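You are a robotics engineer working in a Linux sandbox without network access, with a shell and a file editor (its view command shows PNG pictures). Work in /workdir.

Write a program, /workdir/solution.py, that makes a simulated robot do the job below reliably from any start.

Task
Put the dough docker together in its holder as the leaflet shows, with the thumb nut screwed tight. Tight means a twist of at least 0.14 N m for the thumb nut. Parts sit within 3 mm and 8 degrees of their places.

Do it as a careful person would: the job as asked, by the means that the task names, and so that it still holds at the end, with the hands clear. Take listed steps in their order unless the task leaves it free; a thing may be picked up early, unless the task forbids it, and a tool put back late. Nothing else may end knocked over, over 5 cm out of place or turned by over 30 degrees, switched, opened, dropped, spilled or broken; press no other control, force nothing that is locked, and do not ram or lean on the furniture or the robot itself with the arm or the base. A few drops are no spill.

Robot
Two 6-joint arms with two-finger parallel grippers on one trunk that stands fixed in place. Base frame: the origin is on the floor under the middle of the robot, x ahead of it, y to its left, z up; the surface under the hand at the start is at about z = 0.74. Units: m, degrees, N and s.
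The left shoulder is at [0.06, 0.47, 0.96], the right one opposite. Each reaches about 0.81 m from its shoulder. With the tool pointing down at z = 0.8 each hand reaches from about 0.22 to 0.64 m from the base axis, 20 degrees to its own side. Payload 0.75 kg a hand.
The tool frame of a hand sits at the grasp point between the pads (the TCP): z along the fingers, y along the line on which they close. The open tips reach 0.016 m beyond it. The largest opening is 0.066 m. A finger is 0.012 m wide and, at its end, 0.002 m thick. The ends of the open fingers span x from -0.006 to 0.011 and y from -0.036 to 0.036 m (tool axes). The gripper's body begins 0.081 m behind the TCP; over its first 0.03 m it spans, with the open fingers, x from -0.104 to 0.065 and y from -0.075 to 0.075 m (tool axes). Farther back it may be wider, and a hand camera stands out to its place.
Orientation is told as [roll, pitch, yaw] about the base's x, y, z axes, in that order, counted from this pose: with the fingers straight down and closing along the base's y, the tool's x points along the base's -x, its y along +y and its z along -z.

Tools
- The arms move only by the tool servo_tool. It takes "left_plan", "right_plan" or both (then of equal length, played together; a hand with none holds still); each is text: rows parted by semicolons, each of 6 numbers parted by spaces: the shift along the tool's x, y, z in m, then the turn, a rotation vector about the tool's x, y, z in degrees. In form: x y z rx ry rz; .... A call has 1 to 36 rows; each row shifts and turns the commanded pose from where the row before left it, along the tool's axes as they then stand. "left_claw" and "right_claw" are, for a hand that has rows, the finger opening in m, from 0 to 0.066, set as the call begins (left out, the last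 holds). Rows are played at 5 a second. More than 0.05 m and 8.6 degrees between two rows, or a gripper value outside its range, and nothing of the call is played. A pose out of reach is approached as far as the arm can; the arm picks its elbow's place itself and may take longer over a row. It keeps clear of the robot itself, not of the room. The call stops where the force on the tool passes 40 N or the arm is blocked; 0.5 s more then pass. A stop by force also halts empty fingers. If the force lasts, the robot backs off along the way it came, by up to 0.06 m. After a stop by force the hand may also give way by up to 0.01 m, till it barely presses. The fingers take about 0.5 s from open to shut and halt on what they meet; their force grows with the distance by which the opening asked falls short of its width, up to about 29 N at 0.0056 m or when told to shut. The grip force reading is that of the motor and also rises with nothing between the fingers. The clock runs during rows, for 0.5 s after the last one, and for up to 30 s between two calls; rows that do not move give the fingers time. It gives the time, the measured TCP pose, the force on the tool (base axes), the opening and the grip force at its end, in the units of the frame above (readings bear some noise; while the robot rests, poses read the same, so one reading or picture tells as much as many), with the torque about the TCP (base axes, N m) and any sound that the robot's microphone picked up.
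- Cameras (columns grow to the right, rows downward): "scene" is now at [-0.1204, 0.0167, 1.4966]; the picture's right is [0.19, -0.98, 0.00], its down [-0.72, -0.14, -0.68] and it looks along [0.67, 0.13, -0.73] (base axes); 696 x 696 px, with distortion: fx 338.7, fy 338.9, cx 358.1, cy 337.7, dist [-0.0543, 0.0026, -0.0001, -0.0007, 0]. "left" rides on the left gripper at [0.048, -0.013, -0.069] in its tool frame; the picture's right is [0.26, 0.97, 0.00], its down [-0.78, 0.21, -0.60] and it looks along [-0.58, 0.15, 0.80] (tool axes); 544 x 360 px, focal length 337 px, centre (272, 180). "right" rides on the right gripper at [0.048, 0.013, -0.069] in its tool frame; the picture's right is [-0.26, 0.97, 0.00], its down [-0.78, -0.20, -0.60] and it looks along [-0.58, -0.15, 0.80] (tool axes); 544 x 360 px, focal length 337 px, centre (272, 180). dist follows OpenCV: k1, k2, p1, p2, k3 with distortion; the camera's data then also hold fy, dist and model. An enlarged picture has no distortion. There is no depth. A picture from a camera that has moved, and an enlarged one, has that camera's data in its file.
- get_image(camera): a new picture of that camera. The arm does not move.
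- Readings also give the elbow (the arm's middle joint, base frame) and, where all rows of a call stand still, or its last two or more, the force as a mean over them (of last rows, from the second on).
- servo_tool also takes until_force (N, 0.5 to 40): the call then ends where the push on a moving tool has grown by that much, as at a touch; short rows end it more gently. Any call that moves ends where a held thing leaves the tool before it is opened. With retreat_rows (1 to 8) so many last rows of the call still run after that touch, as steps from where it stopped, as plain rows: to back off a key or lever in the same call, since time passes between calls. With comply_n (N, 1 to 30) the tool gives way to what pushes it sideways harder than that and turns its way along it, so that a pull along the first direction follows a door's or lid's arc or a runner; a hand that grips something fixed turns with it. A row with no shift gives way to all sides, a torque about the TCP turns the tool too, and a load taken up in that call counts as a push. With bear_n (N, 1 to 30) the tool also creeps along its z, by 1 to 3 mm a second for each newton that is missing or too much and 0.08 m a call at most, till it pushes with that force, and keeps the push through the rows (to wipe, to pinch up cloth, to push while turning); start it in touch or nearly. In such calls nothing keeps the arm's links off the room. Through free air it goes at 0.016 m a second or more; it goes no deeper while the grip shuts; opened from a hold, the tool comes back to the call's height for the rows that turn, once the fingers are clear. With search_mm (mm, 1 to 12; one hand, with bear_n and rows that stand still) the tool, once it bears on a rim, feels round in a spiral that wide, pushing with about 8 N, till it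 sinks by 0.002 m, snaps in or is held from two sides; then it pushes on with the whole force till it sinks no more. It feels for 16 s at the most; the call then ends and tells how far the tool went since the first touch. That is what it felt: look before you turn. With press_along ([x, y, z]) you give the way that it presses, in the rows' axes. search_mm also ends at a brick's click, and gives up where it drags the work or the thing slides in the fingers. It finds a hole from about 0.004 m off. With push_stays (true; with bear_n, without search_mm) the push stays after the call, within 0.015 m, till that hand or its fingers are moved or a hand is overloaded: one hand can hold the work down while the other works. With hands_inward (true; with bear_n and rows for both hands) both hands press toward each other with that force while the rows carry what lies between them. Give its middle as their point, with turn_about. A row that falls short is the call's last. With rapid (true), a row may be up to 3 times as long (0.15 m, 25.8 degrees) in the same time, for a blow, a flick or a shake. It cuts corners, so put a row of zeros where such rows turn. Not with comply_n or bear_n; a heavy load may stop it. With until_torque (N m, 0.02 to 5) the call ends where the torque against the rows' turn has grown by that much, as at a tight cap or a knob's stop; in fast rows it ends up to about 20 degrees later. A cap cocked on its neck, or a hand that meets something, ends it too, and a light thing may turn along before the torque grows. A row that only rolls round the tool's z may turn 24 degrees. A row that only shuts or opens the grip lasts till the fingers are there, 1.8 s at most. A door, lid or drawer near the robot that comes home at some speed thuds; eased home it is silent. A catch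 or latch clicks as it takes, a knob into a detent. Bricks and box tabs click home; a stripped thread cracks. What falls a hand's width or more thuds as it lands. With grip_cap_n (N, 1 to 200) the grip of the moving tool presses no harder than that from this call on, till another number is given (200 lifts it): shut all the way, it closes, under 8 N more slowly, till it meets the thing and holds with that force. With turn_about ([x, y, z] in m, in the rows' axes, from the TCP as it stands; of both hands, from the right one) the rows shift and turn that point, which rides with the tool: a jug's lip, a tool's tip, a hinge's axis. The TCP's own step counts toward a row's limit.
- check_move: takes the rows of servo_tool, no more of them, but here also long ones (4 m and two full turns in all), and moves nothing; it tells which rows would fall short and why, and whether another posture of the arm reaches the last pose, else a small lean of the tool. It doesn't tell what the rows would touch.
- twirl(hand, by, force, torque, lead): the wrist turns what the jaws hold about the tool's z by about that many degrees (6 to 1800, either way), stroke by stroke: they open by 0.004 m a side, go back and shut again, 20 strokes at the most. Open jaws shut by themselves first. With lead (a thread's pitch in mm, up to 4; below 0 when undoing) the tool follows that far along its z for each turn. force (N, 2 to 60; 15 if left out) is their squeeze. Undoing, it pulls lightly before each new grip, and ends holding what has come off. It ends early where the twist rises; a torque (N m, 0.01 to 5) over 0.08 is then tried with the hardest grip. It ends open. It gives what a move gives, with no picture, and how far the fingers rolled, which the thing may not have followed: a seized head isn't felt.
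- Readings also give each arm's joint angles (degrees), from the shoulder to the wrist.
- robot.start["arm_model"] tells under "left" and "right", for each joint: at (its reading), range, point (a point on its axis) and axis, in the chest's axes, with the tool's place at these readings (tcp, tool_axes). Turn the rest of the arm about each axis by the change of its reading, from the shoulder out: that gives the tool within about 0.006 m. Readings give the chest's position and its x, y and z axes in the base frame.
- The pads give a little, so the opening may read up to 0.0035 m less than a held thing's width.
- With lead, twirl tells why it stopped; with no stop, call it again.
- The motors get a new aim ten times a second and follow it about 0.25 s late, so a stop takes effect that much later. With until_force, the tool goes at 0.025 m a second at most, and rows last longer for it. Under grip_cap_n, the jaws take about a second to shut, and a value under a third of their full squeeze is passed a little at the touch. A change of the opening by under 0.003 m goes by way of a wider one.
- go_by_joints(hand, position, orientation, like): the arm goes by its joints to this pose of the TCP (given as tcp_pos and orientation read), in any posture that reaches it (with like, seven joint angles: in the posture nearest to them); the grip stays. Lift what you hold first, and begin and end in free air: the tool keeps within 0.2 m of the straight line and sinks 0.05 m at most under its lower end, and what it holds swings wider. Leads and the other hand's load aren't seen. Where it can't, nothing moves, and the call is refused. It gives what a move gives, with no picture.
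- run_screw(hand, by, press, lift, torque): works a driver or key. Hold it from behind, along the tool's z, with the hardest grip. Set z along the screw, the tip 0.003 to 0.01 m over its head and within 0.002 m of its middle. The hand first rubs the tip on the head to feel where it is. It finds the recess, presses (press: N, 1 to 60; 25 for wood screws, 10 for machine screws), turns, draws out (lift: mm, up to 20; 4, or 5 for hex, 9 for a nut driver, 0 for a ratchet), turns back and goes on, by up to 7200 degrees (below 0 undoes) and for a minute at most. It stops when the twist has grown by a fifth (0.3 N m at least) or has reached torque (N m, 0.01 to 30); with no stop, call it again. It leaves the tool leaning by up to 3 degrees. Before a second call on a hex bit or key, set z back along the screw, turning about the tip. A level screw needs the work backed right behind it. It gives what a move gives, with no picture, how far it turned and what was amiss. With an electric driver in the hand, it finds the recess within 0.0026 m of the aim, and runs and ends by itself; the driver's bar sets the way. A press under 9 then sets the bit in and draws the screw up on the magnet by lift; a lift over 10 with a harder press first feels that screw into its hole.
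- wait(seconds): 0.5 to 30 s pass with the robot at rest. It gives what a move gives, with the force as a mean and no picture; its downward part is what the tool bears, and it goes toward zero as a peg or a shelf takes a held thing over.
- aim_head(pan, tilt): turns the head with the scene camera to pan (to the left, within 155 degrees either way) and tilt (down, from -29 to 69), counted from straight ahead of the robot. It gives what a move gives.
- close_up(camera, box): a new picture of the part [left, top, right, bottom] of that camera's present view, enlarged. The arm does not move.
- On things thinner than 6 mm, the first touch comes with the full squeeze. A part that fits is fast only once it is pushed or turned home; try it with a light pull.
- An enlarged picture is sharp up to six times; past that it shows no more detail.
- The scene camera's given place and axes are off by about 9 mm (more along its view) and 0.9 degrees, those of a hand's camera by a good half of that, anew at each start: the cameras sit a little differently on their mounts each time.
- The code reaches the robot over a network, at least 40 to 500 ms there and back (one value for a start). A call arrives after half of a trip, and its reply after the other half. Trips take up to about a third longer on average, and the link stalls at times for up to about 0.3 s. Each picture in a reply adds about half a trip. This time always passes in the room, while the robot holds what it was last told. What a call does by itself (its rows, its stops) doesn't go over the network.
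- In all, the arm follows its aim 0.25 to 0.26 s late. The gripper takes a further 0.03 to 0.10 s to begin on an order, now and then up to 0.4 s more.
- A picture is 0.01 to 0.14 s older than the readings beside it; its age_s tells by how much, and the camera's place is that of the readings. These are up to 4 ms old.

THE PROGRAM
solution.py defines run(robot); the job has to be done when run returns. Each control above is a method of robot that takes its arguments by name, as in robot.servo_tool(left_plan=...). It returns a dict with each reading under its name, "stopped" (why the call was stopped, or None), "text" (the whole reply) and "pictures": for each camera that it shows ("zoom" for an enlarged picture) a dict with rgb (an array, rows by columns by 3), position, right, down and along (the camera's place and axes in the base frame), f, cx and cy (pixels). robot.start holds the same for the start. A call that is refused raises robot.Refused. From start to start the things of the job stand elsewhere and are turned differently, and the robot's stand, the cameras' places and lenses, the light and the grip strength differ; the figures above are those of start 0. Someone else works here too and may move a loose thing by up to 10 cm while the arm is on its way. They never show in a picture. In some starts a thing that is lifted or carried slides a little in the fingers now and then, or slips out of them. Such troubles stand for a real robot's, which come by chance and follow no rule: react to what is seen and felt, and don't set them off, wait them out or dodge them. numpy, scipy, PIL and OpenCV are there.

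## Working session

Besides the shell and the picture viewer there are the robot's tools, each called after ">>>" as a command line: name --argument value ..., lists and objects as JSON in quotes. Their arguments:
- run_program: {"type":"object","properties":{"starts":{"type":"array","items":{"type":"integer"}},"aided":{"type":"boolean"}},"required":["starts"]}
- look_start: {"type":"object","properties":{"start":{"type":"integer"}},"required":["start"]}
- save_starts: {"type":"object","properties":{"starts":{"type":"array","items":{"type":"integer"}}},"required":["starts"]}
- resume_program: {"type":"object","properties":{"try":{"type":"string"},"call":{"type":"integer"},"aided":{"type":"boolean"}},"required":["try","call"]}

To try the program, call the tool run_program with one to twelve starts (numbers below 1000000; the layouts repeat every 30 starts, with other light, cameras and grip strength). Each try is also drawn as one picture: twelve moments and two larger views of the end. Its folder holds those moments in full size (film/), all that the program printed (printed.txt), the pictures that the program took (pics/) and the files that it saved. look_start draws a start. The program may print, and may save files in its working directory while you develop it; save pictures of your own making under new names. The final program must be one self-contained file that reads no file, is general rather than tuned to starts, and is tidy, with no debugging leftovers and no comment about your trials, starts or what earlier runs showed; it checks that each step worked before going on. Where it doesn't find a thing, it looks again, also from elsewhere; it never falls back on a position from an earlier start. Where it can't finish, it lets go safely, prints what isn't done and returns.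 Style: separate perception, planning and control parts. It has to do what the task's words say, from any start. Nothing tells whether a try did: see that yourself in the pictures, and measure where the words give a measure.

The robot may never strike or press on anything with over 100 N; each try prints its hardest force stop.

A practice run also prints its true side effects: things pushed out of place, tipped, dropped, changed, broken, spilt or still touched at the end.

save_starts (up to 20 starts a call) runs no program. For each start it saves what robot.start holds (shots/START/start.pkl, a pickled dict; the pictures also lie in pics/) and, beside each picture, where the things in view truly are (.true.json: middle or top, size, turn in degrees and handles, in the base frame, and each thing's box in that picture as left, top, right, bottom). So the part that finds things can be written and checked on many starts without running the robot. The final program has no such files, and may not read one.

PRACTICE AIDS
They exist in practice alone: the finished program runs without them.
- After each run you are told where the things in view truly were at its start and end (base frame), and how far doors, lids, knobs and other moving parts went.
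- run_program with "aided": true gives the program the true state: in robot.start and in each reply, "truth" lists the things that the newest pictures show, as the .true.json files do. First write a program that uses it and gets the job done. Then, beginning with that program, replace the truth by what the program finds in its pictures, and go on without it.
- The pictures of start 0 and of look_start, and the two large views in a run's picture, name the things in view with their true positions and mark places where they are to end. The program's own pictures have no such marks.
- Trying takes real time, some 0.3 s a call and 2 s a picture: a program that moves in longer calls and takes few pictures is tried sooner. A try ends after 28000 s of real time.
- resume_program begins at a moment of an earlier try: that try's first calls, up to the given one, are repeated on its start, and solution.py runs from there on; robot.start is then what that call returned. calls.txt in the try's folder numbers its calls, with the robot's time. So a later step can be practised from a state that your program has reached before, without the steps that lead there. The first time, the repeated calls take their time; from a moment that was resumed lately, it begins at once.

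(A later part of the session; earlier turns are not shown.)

```bash
cd /workdir; ls dev dev/src; wc -l dev/src/*; cat dev/build.sh
```

```text
dev:
an5.py
ba.py
build.sh
calls.py
dims.py
drawing.py
e1.py
e2.py
e3.py
e4.py
e5.py
ed.py
fing.pkl
fing.py
fing2.py
harness.py
lib.py
meas.py
mock.py
mont.py
pics.py
plot.py
replay.py
scenecal0.pkl
src
sv.py
t1.py
t10.py
t11.py
t12.py
t13.py
t14.py
t15.py
t2.py
t3.py
t4.py
t5.py
t6.py
t7.py
t8.py
t9.py
texts.py
tr.sh
truths.py
vis.py
x1.py
x2.py
x3.py
x30.py
x4.py
x5.py
xcommon.py

dev/src:
10_geometry.py
20_outline.py
22_shapes.py
24_cameras.py
26_survey.py
40_planning.py
42_strategy.py
50_control.py
52_hand.py
53_nut.py
54_survey.py
60_job.py
   304 dev/src/10_geometry.py
   241 dev/src/20_outline.py
   115 dev/src/22_shapes.py
   172 dev/src/24_cameras.py
   132 dev/src/26_survey.py
   348 dev/src/40_planning.py
   142 dev/src/42_strategy.py
   188 dev/src/50_control.py
   266 dev/src/52_hand.py
   122 dev/src/53_nut.py
   128 dev/src/54_survey.py
   117 dev/src/60_job.py
  2275 total
#!/bin/bash
# build.sh "[experiment.py ...]" [RUN CALL] : dev build into solution.py
cd /workdir
cat dev/src/*.py $1 dev/harness.py > solution.py
if [ -n "$2" ]; then echo "RESUME = ('$2', $3)" >> solution.py; else echo "RESUME = None" >> solution.py; fi
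python3 -m py_compile solution.py
```

```bash
cd /workdir; cat dev/src/50_control.py dev/src/53_nut.py
```

```text
# ======================================================================================
# Control: the link to the robot and the motion of one arm
# ======================================================================================

TOUCHING = 7.0


class Trouble(Exception):
    """A step did not work out."""


class Stopped(Trouble):
    """The robot ended a move early."""


class Link:
    """The robot's controls and its latest readings."""

    def __init__(self, robot):
        self.robot = robot
        self.start = self.readings = robot.start

    def order(self, control, **arguments):
        reply = getattr(self.robot, control)(**arguments)
        if "left_tcp_pos" in reply:
            self.readings = reply
        return reply


class Arm:
    """Moves one arm. A joint's friction makes it trail its command, so the command is sent that far ahead."""

    ROW_SHIFT, ROW_TURN, ROWS_A_CALL = 0.045, 8 * DEG, 36
    NOTICEABLE = vec(0.025, 0.025, 0.035, 0.08, 0.06, 0.15) * DEG

    def __init__(self, link, hand):
        self.link, self.hand = link, hand
        self.kinematics = Kinematics(link.start["arm_model"][hand], vec(*link.start["chest position"]))
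        self.command = self.joints
        self.direction, self.travelled = np.zeros(6), np.zeros(6)
        self.friction = vec((0.17, -0.2, 0.25, 0.2, 0.15, 0.2), (-0.17, -0.3, -0.55, -0.2, -0.45, -0.2)) * DEG
        self.command_known = False

    def reading(self, name):
        return self.link.readings[f"{self.hand}_{name}"]

    @property
    def pose(self):
        orientation = Rotation.from_euler("xyz", self.reading("orientation"), degrees=True).as_matrix()
        return Pose(vec(*self.reading("tcp_pos")), orientation @ TOOL_DOWN)

    @property
    def joints(self):
        return self.kinematics.inverse(self.pose)

    @property
    def opening(self):
        return self.reading("width")

    @property
    def push(self):
        """The upward force on the tool."""
        return self.reading("force")[2]

    @property
    def twist(self):
        """The torque on the tool about the vertical."""
        return self.reading("torque")[2]

    def lag(self, q, direction):
        """By how much each joint trails its command when it has moved in that direction."""
        reach = norm((self.kinematics.forward(q).p - self.kinematics.shoulder)[:2])
        forward, backward = self.friction[0], self.friction[1] - vec(0, 4.45 * DEG * reach, 0, 0, 0, 0)
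        return (forward + backward + direction * (forward - backward)) / 2

    def learn_friction(self):
        """After a move through free air, trim the lag to what the joints show."""
        surprise = np.clip(self.command - self.joints - self.lag(self.joints, self.direction), -0.4 * DEG, 0.4 * DEG)
        self.friction += 0.2 * surprise * vec(self.direction > 0, self.direction < 0) * (self.travelled > 1.5 * DEG)

    def synchronise(self):
        """Give the arm an absolute command where it stands, so that the command is known."""
        self.command = self.joints + self.lag(self.joints, 0)
        self.direction = np.zeros(6)
        pose = self.kinematics.forward(self.command)
        orientation = Rotation.from_matrix(pose.R @ TOOL_DOWN).as_euler("xyz", degrees=True)
        self.link.order("go_by_joints", hand=self.hand, position=pose.p.tolist(), orientation=orientation.tolist(),
                        like=self.reading("joint angles"))
        self.command_known = True

    def play(self, commands, opening=None, rest=0, **options):
        """Send joint commands, one a row, as steps of the tool."""
        poses = [self.kinematics.forward(self.command)]
        for q in commands:
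            last, pose = poses[-1], self.kinematics.forward(q)
            count = int(max(norm(pose.p - last.p) / self.ROW_SHIFT, norm(rotvec(last.R.T @ pose.R)) / self.ROW_TURN)) + 1
            poses += [last.toward(pose, (k + 1) / count) for k in range(count)]
            self.command = q
        steps = [a.inverse() @ b for a, b in zip(poses, poses[1:])]
        rows = [" ".join(f"{x:.6f}" for x in (*s.p, *rotvec(s.R) / DEG)) for s in steps] + ["0 0 0 0 0 0"] * rest
        if opening is not None:
            options[f"{self.hand}_claw"] = float(np.clip(opening, 0, FULL_OPENING))
        for first in range(0, len(rows), self.ROWS_A_CALL):
            options[f"{self.hand}_plan"] = ";".join(rows[first:first + self.ROWS_A_CALL])
            reply = self.link.order("servo_tool", **options)
            if reply["stopped"] or "out of reach" in reply["text"]:
                note("STOP", reply["stopped"] or reply["text"][:300].replace("\n", "|"), "F", self.reading("force"), "T", self.reading("torque"))  #DEV
                self.command, self.command_known = self.joints, False
                raise Stopped(f"the {self.hand} arm fell short: {reply['stopped'] or 'out of reach'}")

    def follow(self, path, **options):
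        """Take the joints through the path's angles."""
        self.play(self.commands_for(path), **options)

    def commands_for(self, path):
        if not self.command_known:
            self.synchronise()
        q, commands = self.joints, []
        extra = self.command - q - self.lag(q, self.direction)
        self.travelled = np.zeros(6)
        for target in path:
            moves = np.abs(target - q) > self.NOTICEABLE
            direction = np.where(moves, np.sign(target - q), self.direction)
            onward = direction == self.direction
            self.travelled = self.travelled * onward + moves * np.abs(target - q)
            extra = extra * onward * np.exp(-np.abs(target - q) / (3 * DEG))
            if not commands and len(path) > 1 and not onward.all():
                commands.append(q + self.lag(q, direction) + extra)
            self.direction, q = direction, np.where(moves, target, q)
            commands.append(q + self.lag(q, direction) + extra)
        return commands

    def go_through(self, waypoints, **options):
        """Travel along straight lines between joint waypoints, about as fast as the rows allow."""
        fine = np.vstack([np.linspace(a, b, 20) for a, b in zip(waypoints, waypoints[1:])])
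        poses = self.kinematics.forward(fine)
        turns = Rotation.from_matrix(poses.R[:-1].swapaxes(1, 2) @ poses.R[1:]).magnitude()
        rows = np.max([np.linalg.norm(np.diff(poses.p, axis=0), axis=1) / 0.036, turns / (7.2 * DEG),
                       np.abs(np.diff(fine, axis=0)).max(1) / (9 * DEG)], 0)
        times = np.r_[0, np.cumsum(rows + 1e-9)]
        ramp = vec(0.15, 0.4, 0.7)
        speeds = np.r_[ramp, np.ones(max(int(times[-1] - 2 * ramp.sum()) + 1, 0)), ramp[::-1]]
        stops = np.cumsum(speeds) / speeds.sum() * times[-1]
        self.follow(np.array([np.interp(stops, times, joint) for joint in fine.T]).T, **options)
        self.learn_friction()

    def go_straight(self, pose, speed=0.1, **options):
        start = self.pose
        length = max(norm(pose.p - start.p), 0.15 * norm(rotvec(start.R.T @ pose.R)))
        shares = eased(int(length / speed * 5) + 1)
        self.follow([self.kinematics.inverse(start.toward(pose, s)) for s in shares], **options)

    def nudge(self, pose, point):
        """Make up a small miss of a point of the tool with the outer joints, which take finer steps."""
        q = self.joints
        here, probes = self.kinematics.forward(q), self.kinematics.forward(q + 1e-4 * np.eye(6)[2:])
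        shifts = (probes.p + probes.R @ point - here.out(point)) / 1e-4
        turns = rotvec(probes.R @ here.R.T) / 1e-4
        lever = 0.01
        miss = np.r_[pose.out(point) - here.out(point), lever * rotvec(pose.R @ here.R.T)]
        self.follow([q + np.r_[0, 0, np.linalg.lstsq(np.c_[shifts, lever * turns].T, miss, rcond=None)[0]]], rest=1)

    def settle(self, pose, tolerance, point=FINGER_END, speed=0.08, tries=3):
        """Go straight to the pose and correct till that point of the tool is within the tolerance; give its miss."""
        self.go_straight(pose, speed, rest=1)
        self.learn_friction()
        for _ in range(tries):
            miss = norm(self.pose.out(point) - pose.out(point))
            note("   miss", mm(self.pose.out(point) - pose.out(point)), "F", self.reading("force"))  #DEV
            if miss < tolerance or self.push > TOUCHING:
                break
            if miss < 4 * MM:
                self.nudge(pose, point)
            else:
                self.go_straight(pose, speed, rest=1)
        return self.pose.out(point) - pose.out(point)

    def grip(self, opening, force=None, rest=4):
        with suppress(Stopped):
            self.play([], opening=opening, rest=rest, **({} if force is None else {"grip_cap_n": force}))


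def eased(count):
    """Shares of a way, row by row, with a gentle start and end."""
    t = np.arange(1, count + 1) / count
    return (t + t * t * (3 - 2 * t)) / 2


# ---- Screwing the nut on ---------------------------------------------------------------------

@dataclass(frozen=True)
class Pace:
    """How to turn the nut: the grip, the turn in a row, the rows between two readings and the twist at which to stop."""
    grip: float
    row_turn: float
    rows: int
    twist: float


RUNNING = Pace(16.0, 6 * DEG, 8, 0.18)
NEARING = Pace(16.0, 6 * DEG, 2, 0.18)
TIGHTENING = Pace(24.0, 3 * DEG, 1, 0.28)


class NutDriver:
    """Turns the nut stroke by stroke. The hand may lean, so it swings around the axle rather than rolling."""

    OVERLAP = 12 * DEG

    def __init__(self, hand, station):
        """Find the tip from all sides of the stroke, as the readings' errors differ between them."""
        self.hand, self.station = hand, station
        self.headings = np.linspace(station.heading - station.stroke, station.heading, int(station.stroke / (50 * DEG)) + 2)
        self.tips = [hand.sight_axle(NUT, heading, station.tilt) for heading in self.headings]
        self.heading, self.depth, self.yaw = station.heading, 0.0, 0.0

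    def foot(self, heading, depth):
        """The pose of the nut's foot, so far below the tip, for the hand at that heading."""
        values = [np.interp(heading, self.headings, column) for column in np.array([(*t.p, *t.axis) for t in self.tips]).T]
        return Pose(values[:3] - depth * UP, turn_between(UP, unit(vec(*values[3:]))))

    def pose(self, heading, depth):
        foot, axes = self.foot(heading, depth), tool_axes(heading, self.station.tilt)
        if self.hand.load:
            return self.hand.holding(foot, axes)
        return grasp_pose(NUT, foot.p + NUT.height / 2 * foot.axis, levelled(axes, foot.axis))

    def arc(self, heading, depth, row_turn):
        """Joint angles, row by row, for swinging the hand to that heading."""
        headings = np.linspace(self.heading, heading, int(abs(heading - self.heading) / row_turn) + 2)
        return [self.hand.arm.kinematics.inverse(self.hand.planner.within_reach(self.pose(h, depth))) for h in headings]

    def start(self):
        """Set the nut in the hand on the tip."""
        hand, station = self.hand, self.station
        hand.set_on_tip(self.foot(station.heading, 0), tool_axes(station.heading, station.tilt), 4 * MM)
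        self.yaw, self.depth = (hand.arm.pose @ hand.load.pose).yaw, AXLE_CONE
        hand.world.count += 1

    def stroke(self, pace):
        """Turn the nut till the stroke ends or the twist has risen, and let it go; give the last twist."""
        arm = self.hand.arm
        press = 2 * MM if self.depth < THREAD_END / 2 else 0.5 * MM
        commands = arm.commands_for(self.arc(self.headings[0], self.depth + press, pace.row_turn))
        try:
            for first in range(0, len(commands), pace.rows):
                before = arm.pose
                arm.play(commands[first:first + pace.rows])
                turned = (arm.pose @ before.inverse()).yaw
                self.heading, self.yaw = self.heading + turned, self.yaw + turned
                self.depth = min(self.depth - turned / (2 * np.pi) * THREAD_PITCH, THREAD_END)
                note("   turn", dg(turned), "F", arm.reading("force"), "T", arm.reading("torque"), "w", mm(arm.opening), "lag", dg(arm.command - arm.joints))  #DEV
                if arm.twist > pace.twist:
                    break
            return arm.twist
        finally:
            self.hand.let_go()

    def expected(self):
        foot = self.foot(self.heading, self.depth)
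        return Part(NUT, Pose(foot.p + NUT.height / 2 * foot.axis, foot.R @ rot_z(self.yaw)))

    def look(self):
        """The nut as seen between the open fingers, or None."""
        guess = self.expected()
        seen = self.hand.see(guess, 5 * MM) or self.hand.see(guess, 9 * MM, yaw_known=False)
        if seen is None or norm(seen.pose.p - guess.pose.p) > 9 * MM:
            return None
        self.depth = min(self.depth + 0.4 * (guess.pose.p - seen.pose.p)[2], THREAD_END)
        note("   nut depth", mm(self.depth), "slip", dg(wrap(seen.pose.yaw - self.yaw, NUT.period)))  #DEV
        self.yaw += wrap(seen.pose.yaw - self.yaw, NUT.period)
        pose = self.expected().pose
        return Part(NUT, Pose(vec(*seen.pose.p[:2], pose.p[2]), pose.R))

    def regrip(self, force):
        """Go back and take the nut anew, with each pad across two lobes."""
        hand, last = self.hand, self.station.heading + self.OVERLAP
        heading = last - (last - self.yaw - NUT.period / 2) % NUT.period
        hand.arm.follow(self.arc(heading, self.depth, 7.5 * DEG), rest=1)
        self.heading = heading
        seen = self.look()
        nut = seen or self.expected()
        hand.settle(grasp_pose(NUT, nut.pose.p, levelled(tool_axes(heading, self.station.tilt), nut.pose.axis)), 1.5 * MM)
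        try:
            hand.close_on(nut, force)
        except Trouble:
            if seen is None:
                hand.world.count -= 1
            raise

    def screw(self):
        """Run the nut down to the thread's end; then, with a new and harder grip, tighten it."""
        pace = RUNNING
        for _ in range(int(2 * THREAD_END / THREAD_PITCH * 2 * np.pi / self.station.stroke)):
            if not self.hand.load:
                self.regrip(pace.grip)
            twist, near_end = self.stroke(pace), self.depth > THREAD_END - 2.5 * MM
            if pace is TIGHTENING and twist > pace.twist:
                if not near_end:
                    raise Trouble("the nut jams before the thread's end")
                return
            pace = TIGHTENING if twist > RUNNING.twist else NEARING if near_end else RUNNING
        raise Trouble("the nut does not get tight")

    def leave(self):
        if self.hand.load:
            self.hand.let_go()
        self.hand.go(self.pose(self.heading, -10 * MM), 0.06)
```

```bash
cd /workdir; cat dev/src/10_geometry.py dev/src/52_hand.py
```

```text
"""Assemble the dough docker on its upright axle and screw the thumb nut tight."""
import itertools
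from contextlib import suppress
from dataclasses import dataclass, field, replace
from functools import cache, cached_property

import cv2
import numpy as np
from scipy.ndimage import gaussian_filter1d, maximum_filter
from scipy.spatial.transform import Rotation

# ======================================================================================
# Geometry: poses, the arms' kinematics and the shapes of the things (metres, radians)
# ======================================================================================

MM = 0.001
DEG = np.pi / 180
EX, EY, UP = np.eye(3)
TOOL_DOWN = np.diag([-1.0, 1.0, -1.0])
HANDS = ("left", "right")
TABLE_Z = 0.74


def vec(*values):
    return np.array(values, float)


def unit(v):
    return v / (np.linalg.norm(v, axis=-1, keepdims=True) + 1e-12)


def norm(v):
    return float(np.linalg.norm(v))


def turn(rotvec):
    return cv2.Rodrigues(np.asarray(rotvec, float))[0]


def rotvec(matrix):
    return Rotation.from_matrix(matrix).as_rotvec()


def rot_axis(angle, i, j):
    matrix = np.zeros(np.shape(angle) + (3, 3)) + np.eye(3)
    matrix[..., i, i] = matrix[..., j, j] = np.cos(angle)
    matrix[..., j, i] = np.sin(angle)
    matrix[..., i, j] = -np.sin(angle)
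    return matrix


def rot_z(angle):
    return rot_axis(angle, 0, 1)


def rot_y(angle):
    return rot_axis(angle, 2, 0)


def turn_between(a, b):
    """The smallest rotation that takes the unit vector a to b."""
    axis = np.cross(a, b)
    return turn(unit(axis) * np.arctan2(norm(axis), a @ b))


def angle_between(a, b):
    return float(np.arccos(np.clip(unit(a) @ unit(b), -1, 1)))


def wrap(angle, period=2 * np.pi):
    return (angle + period / 2) % period - period / 2


def radial(angles):
    return np.stack([np.cos(angles), np.sin(angles), np.zeros_like(angles)], -1)


@dataclass(frozen=True)
class Pose:
    """A place and axes; kinematics and planning also use arrays of them."""
    p: np.ndarray
    R: np.ndarray = field(default_factory=lambda: np.eye(3))

    def __matmul__(self, other):
        return Pose(self.p + self.R @ other.p, self.R @ other.R)

    def inverse(self):
        return Pose(-self.R.T @ self.p, self.R.T)

    def out(self, points):
        """Points given in this frame, in the parent frame."""
        return points @ self.R.T + self.p

    def into(self, points):
        """Points given in the parent frame, in this frame."""
        return (points - self.p) @ self.R

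    def shifted(self, shift):
        return Pose(self.p + shift, self.R)

    def turned(self, rotation, pivot):
        return Pose(pivot + rotation @ (self.p - pivot), rotation @ self.R)

    def toward(self, other, share):
        return Pose(self.p + share * (other.p - self.p), self.R @ turn(share * rotvec(self.R.T @ other.R)))

    @property
    def axis(self):
        return self.R[..., 2]

    @property
    def yaw(self):
        return float(np.arctan2(self.R[1, 0], self.R[0, 0]))


ORIGIN = Pose(np.zeros(3))


class Kinematics:
    """Waist, shoulder, elbow and a three-joint wrist; all angles are zero with the arm straight up."""

    def __init__(self, model, chest):
        points = np.array(model["point"]) + chest
        self.shoulder = points[1]
        self.upper = norm(points[3] - points[1])
        self.fore = norm(points[5] - points[3])
        self.hand = norm(model["tcp"] + chest - points[5])

    def links(self, q):
        """The elbow, the wrist and the tool's pose."""
        plane = rot_z(q[..., 0])
        elbow = self.shoulder + self.upper * (plane @ rot_y(q[..., 1]))[..., 2]
        fore = plane @ rot_y(q[..., 1] + q[..., 2])
        wrist = elbow + self.fore * fore[..., 2]
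        tool = fore @ rot_z(q[..., 3]) @ rot_y(q[..., 4]) @ rot_z(q[..., 5])
        return elbow, wrist, Pose(wrist + self.hand * tool[..., 2], tool)

    def forward(self, q):
        return self.links(q)[2]

    def inverse(self, pose):
        """Joint angles for a tool pose; the elbow comes out straight where it is out of reach."""
        w = pose.p - self.hand * pose.axis - self.shoulder
        cosine = ((w * w).sum(-1) - self.upper ** 2 - self.fore ** 2) / (2 * self.upper * self.fore)
        elbow = np.arccos(np.clip(cosine, -1, 1))
        waist = np.arctan2(w[..., 1], w[..., 0])
        shoulder = np.arctan2(np.hypot(w[..., 0], w[..., 1]), w[..., 2]) - np.arctan2(
            self.fore * np.sin(elbow), self.upper + self.fore * np.cos(elbow))
        m = (rot_z(waist) @ rot_y(shoulder + elbow)).swapaxes(-1, -2) @ pose.R
        return np.stack([waist, shoulder, elbow, np.arctan2(m[..., 1, 2], m[..., 0, 2]),
                         np.arccos(np.clip(m[..., 2, 2], -1, 1)), np.arctan2(m[..., 2, 1], -m[..., 2, 0])], -1)


@dataclass(frozen=True)
class Solid:
    """A box, or a cylinder about its z, given by half its sizes."""
    pose: Pose
    half: np.ndarray
    round: bool = False

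    @staticmethod
    def box(frame, low, high):
        return Solid(frame @ Pose((vec(*low) + high) / 2 * MM), (vec(*high) - low) / 2 * MM)

    @staticmethod
    def post(foot, radius, height):
        return Solid(Pose(foot + height / 2 * UP), vec(radius, radius, height / 2), True)

    def distance(self, points):
        gap = np.abs(self.pose.into(points))
        if self.round:
            gap[..., 0] = gap[..., 1] = np.hypot(gap[..., 0], gap[..., 1])
        gap = (gap - self.half)[..., 1 if self.round else 0:]
        return np.sqrt((np.maximum(gap, 0) ** 2).sum(-1)) + np.minimum(gap.max(-1), 0)

    def corners(self):
        plan = radial(np.arange(12) * 30 * DEG) if self.round else vec((1, 1, 0), (1, -1, 0), (-1, 1, 0), (-1, -1, 0))
        return self.pose.out(np.vstack([plan + UP, plan - UP]) * self.half)

    @cached_property
    def bounds(self):
        return self.corners().min(0).astype(np.float32), self.corners().max(0).astype(np.float32)


@dataclass(frozen=True)
class Kind:
    """A kind of loose part. Its frame lies in its middle, with z along the bore."""
    name: str
    radius: float
    height: float
    grip_width: float
    channel: str
    period: float = 0.0


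BUSH = Kind("end bush", 14 * MM, 11 * MM, 28 * MM, "red")
SPACER = Kind("wheel spacer", 10.5 * MM, 9.75 * MM, 21 * MM, "blue")
WHEEL = Kind("pin wheel", 28 * MM, 12 * MM, 34 * MM, "grey", 30 * DEG)
NUT = Kind("thumb nut", 15 * MM, 20 * MM, 29 * MM, "grey", 45 * DEG)
KINDS = (BUSH, SPACER, WHEEL, NUT)
STACK = (BUSH, WHEEL) + (SPACER, WHEEL) * 5 + (BUSH,)
ASSEMBLY = STACK + (NUT,)

BORE_RADIUS = 4.5 * MM
HUB_RADIUS = 17 * MM
AXLE_RADIUS = 4 * MM
AXLE_TOP = 193 * MM
COLLAR_TOP = 37.5 * MM
FINGER_END = vec(1.85, 0, 16) * MM
FULL_OPENING = 66 * MM
AXLE_FACE_RADIUS = 2.9 * MM
AXLE_CONE = 2 * MM
THREAD_PITCH = 1.25 * MM
THREAD_END = 9 * MM
NUT_FLUTE = 1.75 * MM
NUT_DOME = 4.3 * MM
CHAMFER = 1 * MM
LEAFLET_WIDTH, LEAFLET_HEIGHT, LEAFLET_LEAN = 0.42, 0.297, 31 * DEG


def stack_height(count):
    """How far above the table the stack ends with so many parts on it."""
    return COLLAR_TOP + sum(kind.height for kind in ASSEMBLY[:count])


def holder_solids(holder, count):
    """The holder with the frame in it and so many parts on the axle. Its x points along the handle."""
    solids = [Solid.box(holder, (-35, -35, 0), (196, 35, 11)), Solid.box(holder, (-15, -20, 0), (66, 20, 28)),
              Solid.box(holder, (155, -22, 0), (176, 22, 117)), Solid.box(holder, (48, -4, 0), (56, 4, 115)),
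              Solid.box(holder, (48, -4, 107), (86, 4, 115)), Solid.post(holder.p, 8 * MM, COLLAR_TOP),
              Solid(holder @ Pose(vec(142, 0, 111) * MM, rot_y(90 * DEG)), vec(13, 13, 59) * MM, True),
              Solid.post(holder.p, AXLE_RADIUS, AXLE_TOP)]
    if count:
        radius = max(kind.radius for kind in ASSEMBLY[:count])
        solids.append(Solid.post(holder.p + COLLAR_TOP * UP, radius, stack_height(count) - COLLAR_TOP))
    return solids


def leaflet_solid(foot):
    """The leaflet leans back from its foot, whose x points away from the robot."""
    return Solid.box(foot @ Pose(np.zeros(3), rot_y(LEAFLET_LEAN)), (-5, -215, 0), (150, 215, 305))


DECK = Solid.box(ORIGIN, (-400, -800, 0), (190, 800, 840))


@dataclass(eq=False)
class Part:
    kind: Kind
    pose: Pose

    @property
    def foot(self):
        return self.pose.p - self.kind.height / 2 * self.pose.axis

    @property
    def solid(self):
        return Solid.post(self.foot, self.kind.radius, self.kind.height)


@dataclass
class World:
    """What is known of the table: the holder, the leaflet, the loose parts and how many parts are on the axle."""
    holder: Pose = None
    leaflet: Pose = None
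    parts: list = field(default_factory=list)
    count: int = 0

    @property
    def tip(self):
        return self.holder.p + AXLE_TOP * UP

    def missing(self, kind):
        """How many loose parts of that kind are still to be found."""
        return ASSEMBLY[self.count:].count(kind) - sum(part.kind is kind for part in self.parts)

    @property
    def complete(self):
        return all(self.missing(kind) <= 0 for kind in KINDS)

    def is_new(self, part):
        return all(norm(part.pose.p - known.pose.p) > part.kind.radius + known.kind.radius for known in self.parts)

    def enter(self, parts):
        """Add those of the parts that are new and still missing."""
        for part in parts:
            if self.missing(part.kind) > 0 and self.is_new(part):
                self.parts.append(part)
                note("   +", part.kind.name, mm(part.pose.p))  #DEV

    def fixtures(self, count=None):
        return holder_solids(self.holder, self.count if count is None else count) + [leaflet_solid(self.leaflet)]

    def solids(self, without=None, count=None):
        """All that a hand has to keep clear of. Other people's things may stand to both sides of the parts."""
        if self.holder is None:
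            return [Solid.box(ORIGIN, (190, -1000, 0), (1000, 1000, 950))]
        solids = self.fixtures(count) + [part.solid for part in self.parts if part is not without]
        for side in (1, -1):
            edge = max([0.28] + [side * (part.pose.p - self.holder.p)[1] for part in self.parts]) / MM + 50
            for near, gap, height in ((-400, 0, 42), (120, 150, 275)):
                low, high = sorted((side * (edge + gap), side * 1500))
                solids.append(Solid.box(Pose(self.holder.p), (near, low, 0), (600, high, height)))
        return solids


# ---- What a hand can do ------------------------------------------------------------------

GRIP_FORCE = 12.0


class Hand:
    """An arm with its camera and its planner. `load` is the part in its fingers, posed in the tool's frame."""

    def __init__(self, link, name, world):
        self.name, self.world = name, world
        self.arm = Arm(link, name)
        self.camera = HandCamera(link, self.arm)
        self.planner = Planner(name, self.arm.kinematics, self.camera.mount)
        self.resting = vec(25 if name == "left" else -25, 0, 92, 0, 80, 0) * DEG
        self.load = self.grasp = None
        self.tip_offset = np.zeros(3)

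    def travel_joints(self, goal, opening=None, without=None):
        spheres = hand_spheres(max(self.arm.opening, opening or 0))
        if self.load:
            spheres = np.vstack([spheres, load_spheres(self.load)])
        way = self.planner.route(self.arm.joints, goal, spheres, self.world.solids(without))
        if way is None:
            raise Trouble(f"the {self.name} arm has no clear way")
        self.arm.go_through(way, opening=opening, rest=1)

    def travel(self, pose, opening=None, without=None):
        self.travel_joints(self.arm.kinematics.inverse(self.planner.within_reach(pose)), opening, without)

    def go(self, pose, speed=0.1, **options):
        self.arm.go_straight(self.planner.within_reach(pose), speed, **options)

    def settle(self, pose, tolerance, point=FINGER_END):
        return self.arm.settle(self.planner.within_reach(pose), tolerance, point)

    def park(self):
        if np.abs(self.arm.joints - self.resting).max() > 5 * DEG:
            self.travel_joints(self.resting, None if self.load else FULL_OPENING)

    def see(self, part, doubt, yaw_known=True):
        """The part as the camera finds it near its supposed pose, or None."""
        seen = self.camera.locate(part.kind, part.pose, doubt, yaw_known)
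        return seen and Part(part.kind, Pose(self.camera.trued(seen.p, seen.axis), seen.R))

    def find(self, part):
        """The part as seen from above it. If it lies elsewhere, the world is told where, or that it is gone."""
        seen = self.see(part, 16 * MM, yaw_known=False)
        if seen and norm((seen.pose.p - part.pose.p)[:2]) < 18 * MM:
            return seen
        self.world.parts.remove(part)
        others = [other for other in distinct(spot_parts(self.camera.whole(), self.world.fixtures())) if other.kind is part.kind]
        self.world.enter(sorted(others, key=lambda other: norm(other.pose.p - part.pose.p)))
        raise Trouble(f"a {part.kind.name} is not where it was")

    def see_closely(self, part):
        seen = self.see(part, 5 * MM) or self.see(part, 12 * MM, yaw_known=False)
        if seen is None:
            raise Trouble(f"the {part.kind.name} can't be made out from close by")
        return seen

    def take(self, part, grasp):
        """Take a part from the table and lift it."""
        kind, rise = part.kind, near_rise(part.kind) * UP
        self.planner.failures.append((part.pose.p, grasp.heading))
        hover = grasp_pose(kind, part.pose.p, tool_axes(grasp.heading, grasp.tilt)).shifted(rise + grasp.back)
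        self.travel(hover, grasp_opening(kind), part)
        seen = self.find(part)
        if kind is WHEEL:
            grasp = self.planner.squared(Part(kind, Pose(part.pose.p, seen.pose.R)), grasp, self.world.solids(part))
            note("   squared", dg(grasp.heading), dg(wrap(grasp.heading - seen.pose.yaw, WHEEL.period)))  #DEV
        axes, upright = tool_axes(grasp.heading, grasp.tilt), seen.pose.axis
        at = grasp_pose(kind, seen.pose.p, levelled(axes, upright))
        try:
            for _ in range(3):
                self.settle(at.shifted(rise), 2.5 * MM)
                seen = self.see_closely(seen)
                upright = unit(upright + seen.pose.axis)
                at = grasp_pose(kind, seen.pose.p, levelled(axes, upright))
                if self.reach_down(at):
                    break
            else:
                raise Trouble(f"the fingers don't get down to the {kind.name}")
            self.close_on(Part(kind, Pose(seen.pose.p, turn_between(seen.pose.axis, upright) @ seen.pose.R)))
            self.grasp = grasp
            self.world.parts.remove(part)
            self.planner.failures.pop()
        finally:
            self.go(at.shifted(rise), 0.06)
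            self.go(at.shifted(rise + grasp.back))

    def reach_down(self, pose):
        """Lower the open fingers to the pose, or till they just touch the table; tell whether they are there."""
        miss = self.settle(pose, 1 * MM)
        if self.arm.push > TOUCHING - 2:
            self.go(pose.shifted((miss[2] + 0.8 * MM) * UP), 0.03, rest=1)
            miss = self.arm.pose.p - pose.p
            note("   eased", mm(miss), self.arm.reading("force"))  #DEV
        return norm(miss[:2]) < 3 * MM and miss[2] < 5.5 * MM

    def close_on(self, part, force=GRIP_FORCE):
        """Shut the fingers on a part that lies between them."""
        self.arm.grip(0, force, rest=5)
        note("   grip", part.kind.name, mm(self.arm.opening), self.arm.reading("gripper_force"), self.arm.reading("force"))  #DEV
        if not self.holds(part.kind):
            self.arm.grip(grasp_opening(part.kind))
            raise Trouble(f"the fingers have not got the {part.kind.name}")
        held = self.arm.pose.inverse() @ part.pose
        self.load = Part(part.kind, Pose(held.p * vec(1, 0, 1), turn_between(held.axis, unit(held.axis * vec(1, 0, 1))) @ held.R))

    def holds(self, kind):
        return kind.grip_width - 4.5 * MM < self.arm.opening < 2 * kind.radius + 2 * MM

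    def still_holds(self):
        """Give the fingers time to shut, and tell whether the load is still between them."""
        self.arm.grip(0)
        return self.holds(self.load.kind)

    def check_load(self):
        """See how the part sits in the fingers now."""
        kind, tool = self.load.kind, self.arm.pose
        for doubt in (4 * MM, 12 * MM) if self.holds(kind) else ():
            seen = self.camera.locate(kind, tool @ self.load.pose, doubt, yaw_known=doubt < 5 * MM)
            if seen:
                self.load = Part(kind, tool.inverse() @ seen)
                return
        raise Trouble(f"the {kind.name} has slipped")

    def let_go(self):
        self.arm.grip(min(grasp_opening(self.load.kind) + 4 * MM, FULL_OPENING), rest=3)
        self.load = None

    def holding(self, foot, axes):
        """The tool's pose, turned about as `axes`, that stands the load on that point and along its axis."""
        axes = turn_between(axes @ self.load.pose.axis, foot.axis) @ axes
        return Pose(foot.p - axes @ self.load.foot, axes)

    def put_down(self, spot, placing):
        """Stand the load on the table."""
        kind = self.load.kind
        at = self.holding(Pose(vec(*spot[:2], TABLE_Z)), tool_axes(placing.heading, placing.tilt))
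        rise = near_rise(kind) * UP
        self.travel(at.shifted(rise + placing.back))
        if not self.holds(kind):
            raise Trouble(f"the {kind.name} has slipped")
        self.go(at.shifted(rise))
        for height in np.arange(6, -13, -2.5) * MM:
            self.go(at.shifted(height * UP), 0.03, rest=1)
            note("   lower", mm(height), mm(self.arm.pose.p - at.p), self.arm.reading("force"))  #DEV
            if self.arm.push > TOUCHING - 2 and self.arm.pose.p[2] > at.p[2] + height + MM:
                break
        placed, here = self.arm.pose @ self.load.pose, self.arm.pose
        self.go(here.shifted(1 * MM * UP), 0.03, rest=1)
        self.let_go()
        self.go(here.shifted(rise), 0.06, rest=1)
        self.note_place(Part(kind, placed), 8 * MM, here.shifted(rise + placing.back))

    def note_place(self, part, doubt, retreat):
        """Tell the world where a part has come to lie, and draw back from it."""
        seen = self.see(part, doubt, yaw_known=False)
        self.go(retreat)
        if seen is None:
            raise Trouble(f"the {part.kind.name} is not where it was left")
        self.world.parts.append(Part(part.kind, Pose(vec(*seen.pose.p[:2], TABLE_Z + part.kind.height / 2), rot_z(seen.pose.yaw))))

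    def drag(self, part, drag):
        """Move a part along the table with one fingertip."""
        rise = touch_rise(part.kind) * UP
        self.travel(drag.pose(part).shifted(rise + drag.back), FULL_OPENING, part)
        seen = self.find(part)
        at = drag.pose(seen)
        try:
            self.settle(at.shifted(rise), 1.5 * MM, drag.corner)
            seen = self.see_closely(seen)
            at = drag.pose(seen)
            self.settle(at.shifted(rise / 2), 0.8 * MM, drag.corner)
        except Trouble:
            self.go(at.shifted(rise + drag.back))
            raise
        self.go(at.shifted(-2 * MM * UP), 0.02, rest=1)
        note("   touch", mm(self.arm.pose.p - at.p), self.arm.reading("force"))  #DEV
        self.world.parts.remove(part)
        try:
            self.go(at.shifted(drag.shift + 0.3 * norm(drag.lead[:2]) * unit(drag.shift) - 2 * MM * UP), 0.03, rest=1)
            note("   dragged", mm(self.arm.pose.p - at.p - drag.shift), self.arm.reading("force"))  #DEV
        finally:
            at = self.arm.pose
            self.go(at.shifted(1.5 * rise), 0.04, rest=1)
        self.note_place(Part(part.kind, seen.pose.shifted(drag.shift)), 16 * MM, at.shifted(HOVER / 2 * UP))

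    def sight_axle(self, kind, heading, tilt):
        """Find the axle's tip with the empty hand standing as it will with the part, and check the stack's top."""
        world, axes = self.world, tool_axes(heading, tilt)
        guess = world.tip + self.tip_offset
        self.planner.failures.append((world.tip, heading))
        for attempt in range(3):
            goal = grasp_pose(kind, guess + (kind.height / 2 + 6 * MM) * UP, axes)
            if norm(self.arm.pose.p - goal.p) < 0.03 and np.abs(self.arm.kinematics.inverse(goal) - self.arm.joints).max() < 70 * DEG:
                self.go(goal, opening=FULL_OPENING, rest=1)
            else:
                self.travel(goal.shifted(15 * MM * UP), FULL_OPENING)
                self.go(goal, rest=1)
            tip = self.camera.locate_tip(guess, 12 * MM if attempt < 2 else 20 * MM, AXLE_TOP - stack_height(world.count))
            if tip and norm(tip.p - guess) < 5 * MM:
                break
            guess = tip.p if tip else guess + 4 * MM * radial(np.array(heading))
        if tip is None:
            raise Trouble("the axle's tip can't be made out")
        tip = self.check_stack(tip)
        place = self.camera.trued(tip.p, tip.axis)
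        self.tip_offset = place - world.tip
        self.planner.failures.pop()
        note("   axle", mm(place), dg(tip.axis[:2]), "q", dg(self.arm.joints))  #DEV
        return Pose(place, tip.R)

    def check_stack(self, tip):
        """See that the latest part has gone all the way down; give the tip's pose as refined by that."""
        world = self.world
        refined = self.camera.locate_stack(tip, world.count)
        if refined is None:
            kind = ASSEMBLY[world.count - 1]
            if self.camera.locate_stack(tip, world.count - 1):
                world.count -= 1
            raise Trouble(f"the {kind.name} does not show at its place on the axle")
        return refined

    def set_on_tip(self, tip, axes, depth):
        """Bring the load over the axle and lower it by that depth; give the pose at which it meets the tip."""
        kind = self.load.kind
        self.travel(self.holding(tip, axes).shifted(25 * MM * UP))
        for attempt in range(4):
            self.check_load()
            if angle_between(axes @ self.load.pose.axis, tip.axis) > 20 * DEG:
                raise Trouble(f"the {kind.name} has turned in the fingers")
            seat = self.holding(tip, axes)
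            self.settle(seat.shifted(3 * MM * UP), 0.7 * MM, self.load.foot)
            before = self.arm.push
            self.go(seat.shifted(-depth * UP), 0.025, rest=1)
            off = self.arm.pose.out(self.load.foot) - tip.p
            note("   on tip", mm(off), self.arm.reading("force"), before)  #DEV
            if norm(off[:2]) < 1.8 * MM if kind is NUT else off[2] + depth < 3 * MM or self.arm.push - before < 5:
                return seat
            self.go(seat.shifted(15 * MM * UP), 0.05, rest=1)
        raise Trouble(f"the {kind.name} does not go on the axle")

    def thread(self, tip, station):
        """Slide the load down the axle and let it go."""
        world, kind = self.world, self.load.kind
        axes = tool_axes(station.heading, station.tilt)
        if kind is WHEEL:
            axes = rot_z(wrap(world.holder.yaw - Pose(tip.p, axes @ self.load.pose.R).yaw, kind.period)) @ axes
        seat = self.set_on_tip(tip, axes, 8 * MM)
        room = AXLE_TOP - stack_height(world.count) - 3 * MM
        try:
            self.go(seat.shifted(-self.planner.guided_depth(seat.shifted(-self.tip_offset), room, world.fixtures()) * UP), 0.05)
            note("   down", mm(self.arm.pose.p - seat.p), self.arm.reading("force"), mm(self.arm.opening))  #DEV
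        finally:
            self.let_go()
            world.count += 1
            self.go(seat.shifted(6 * MM * UP), 0.08)


def levelled(axes, upright):
    """Tool axes that stand to a seen upright direction as the given ones do to the vertical."""
    return turn_between(UP, upright) @ axes
```

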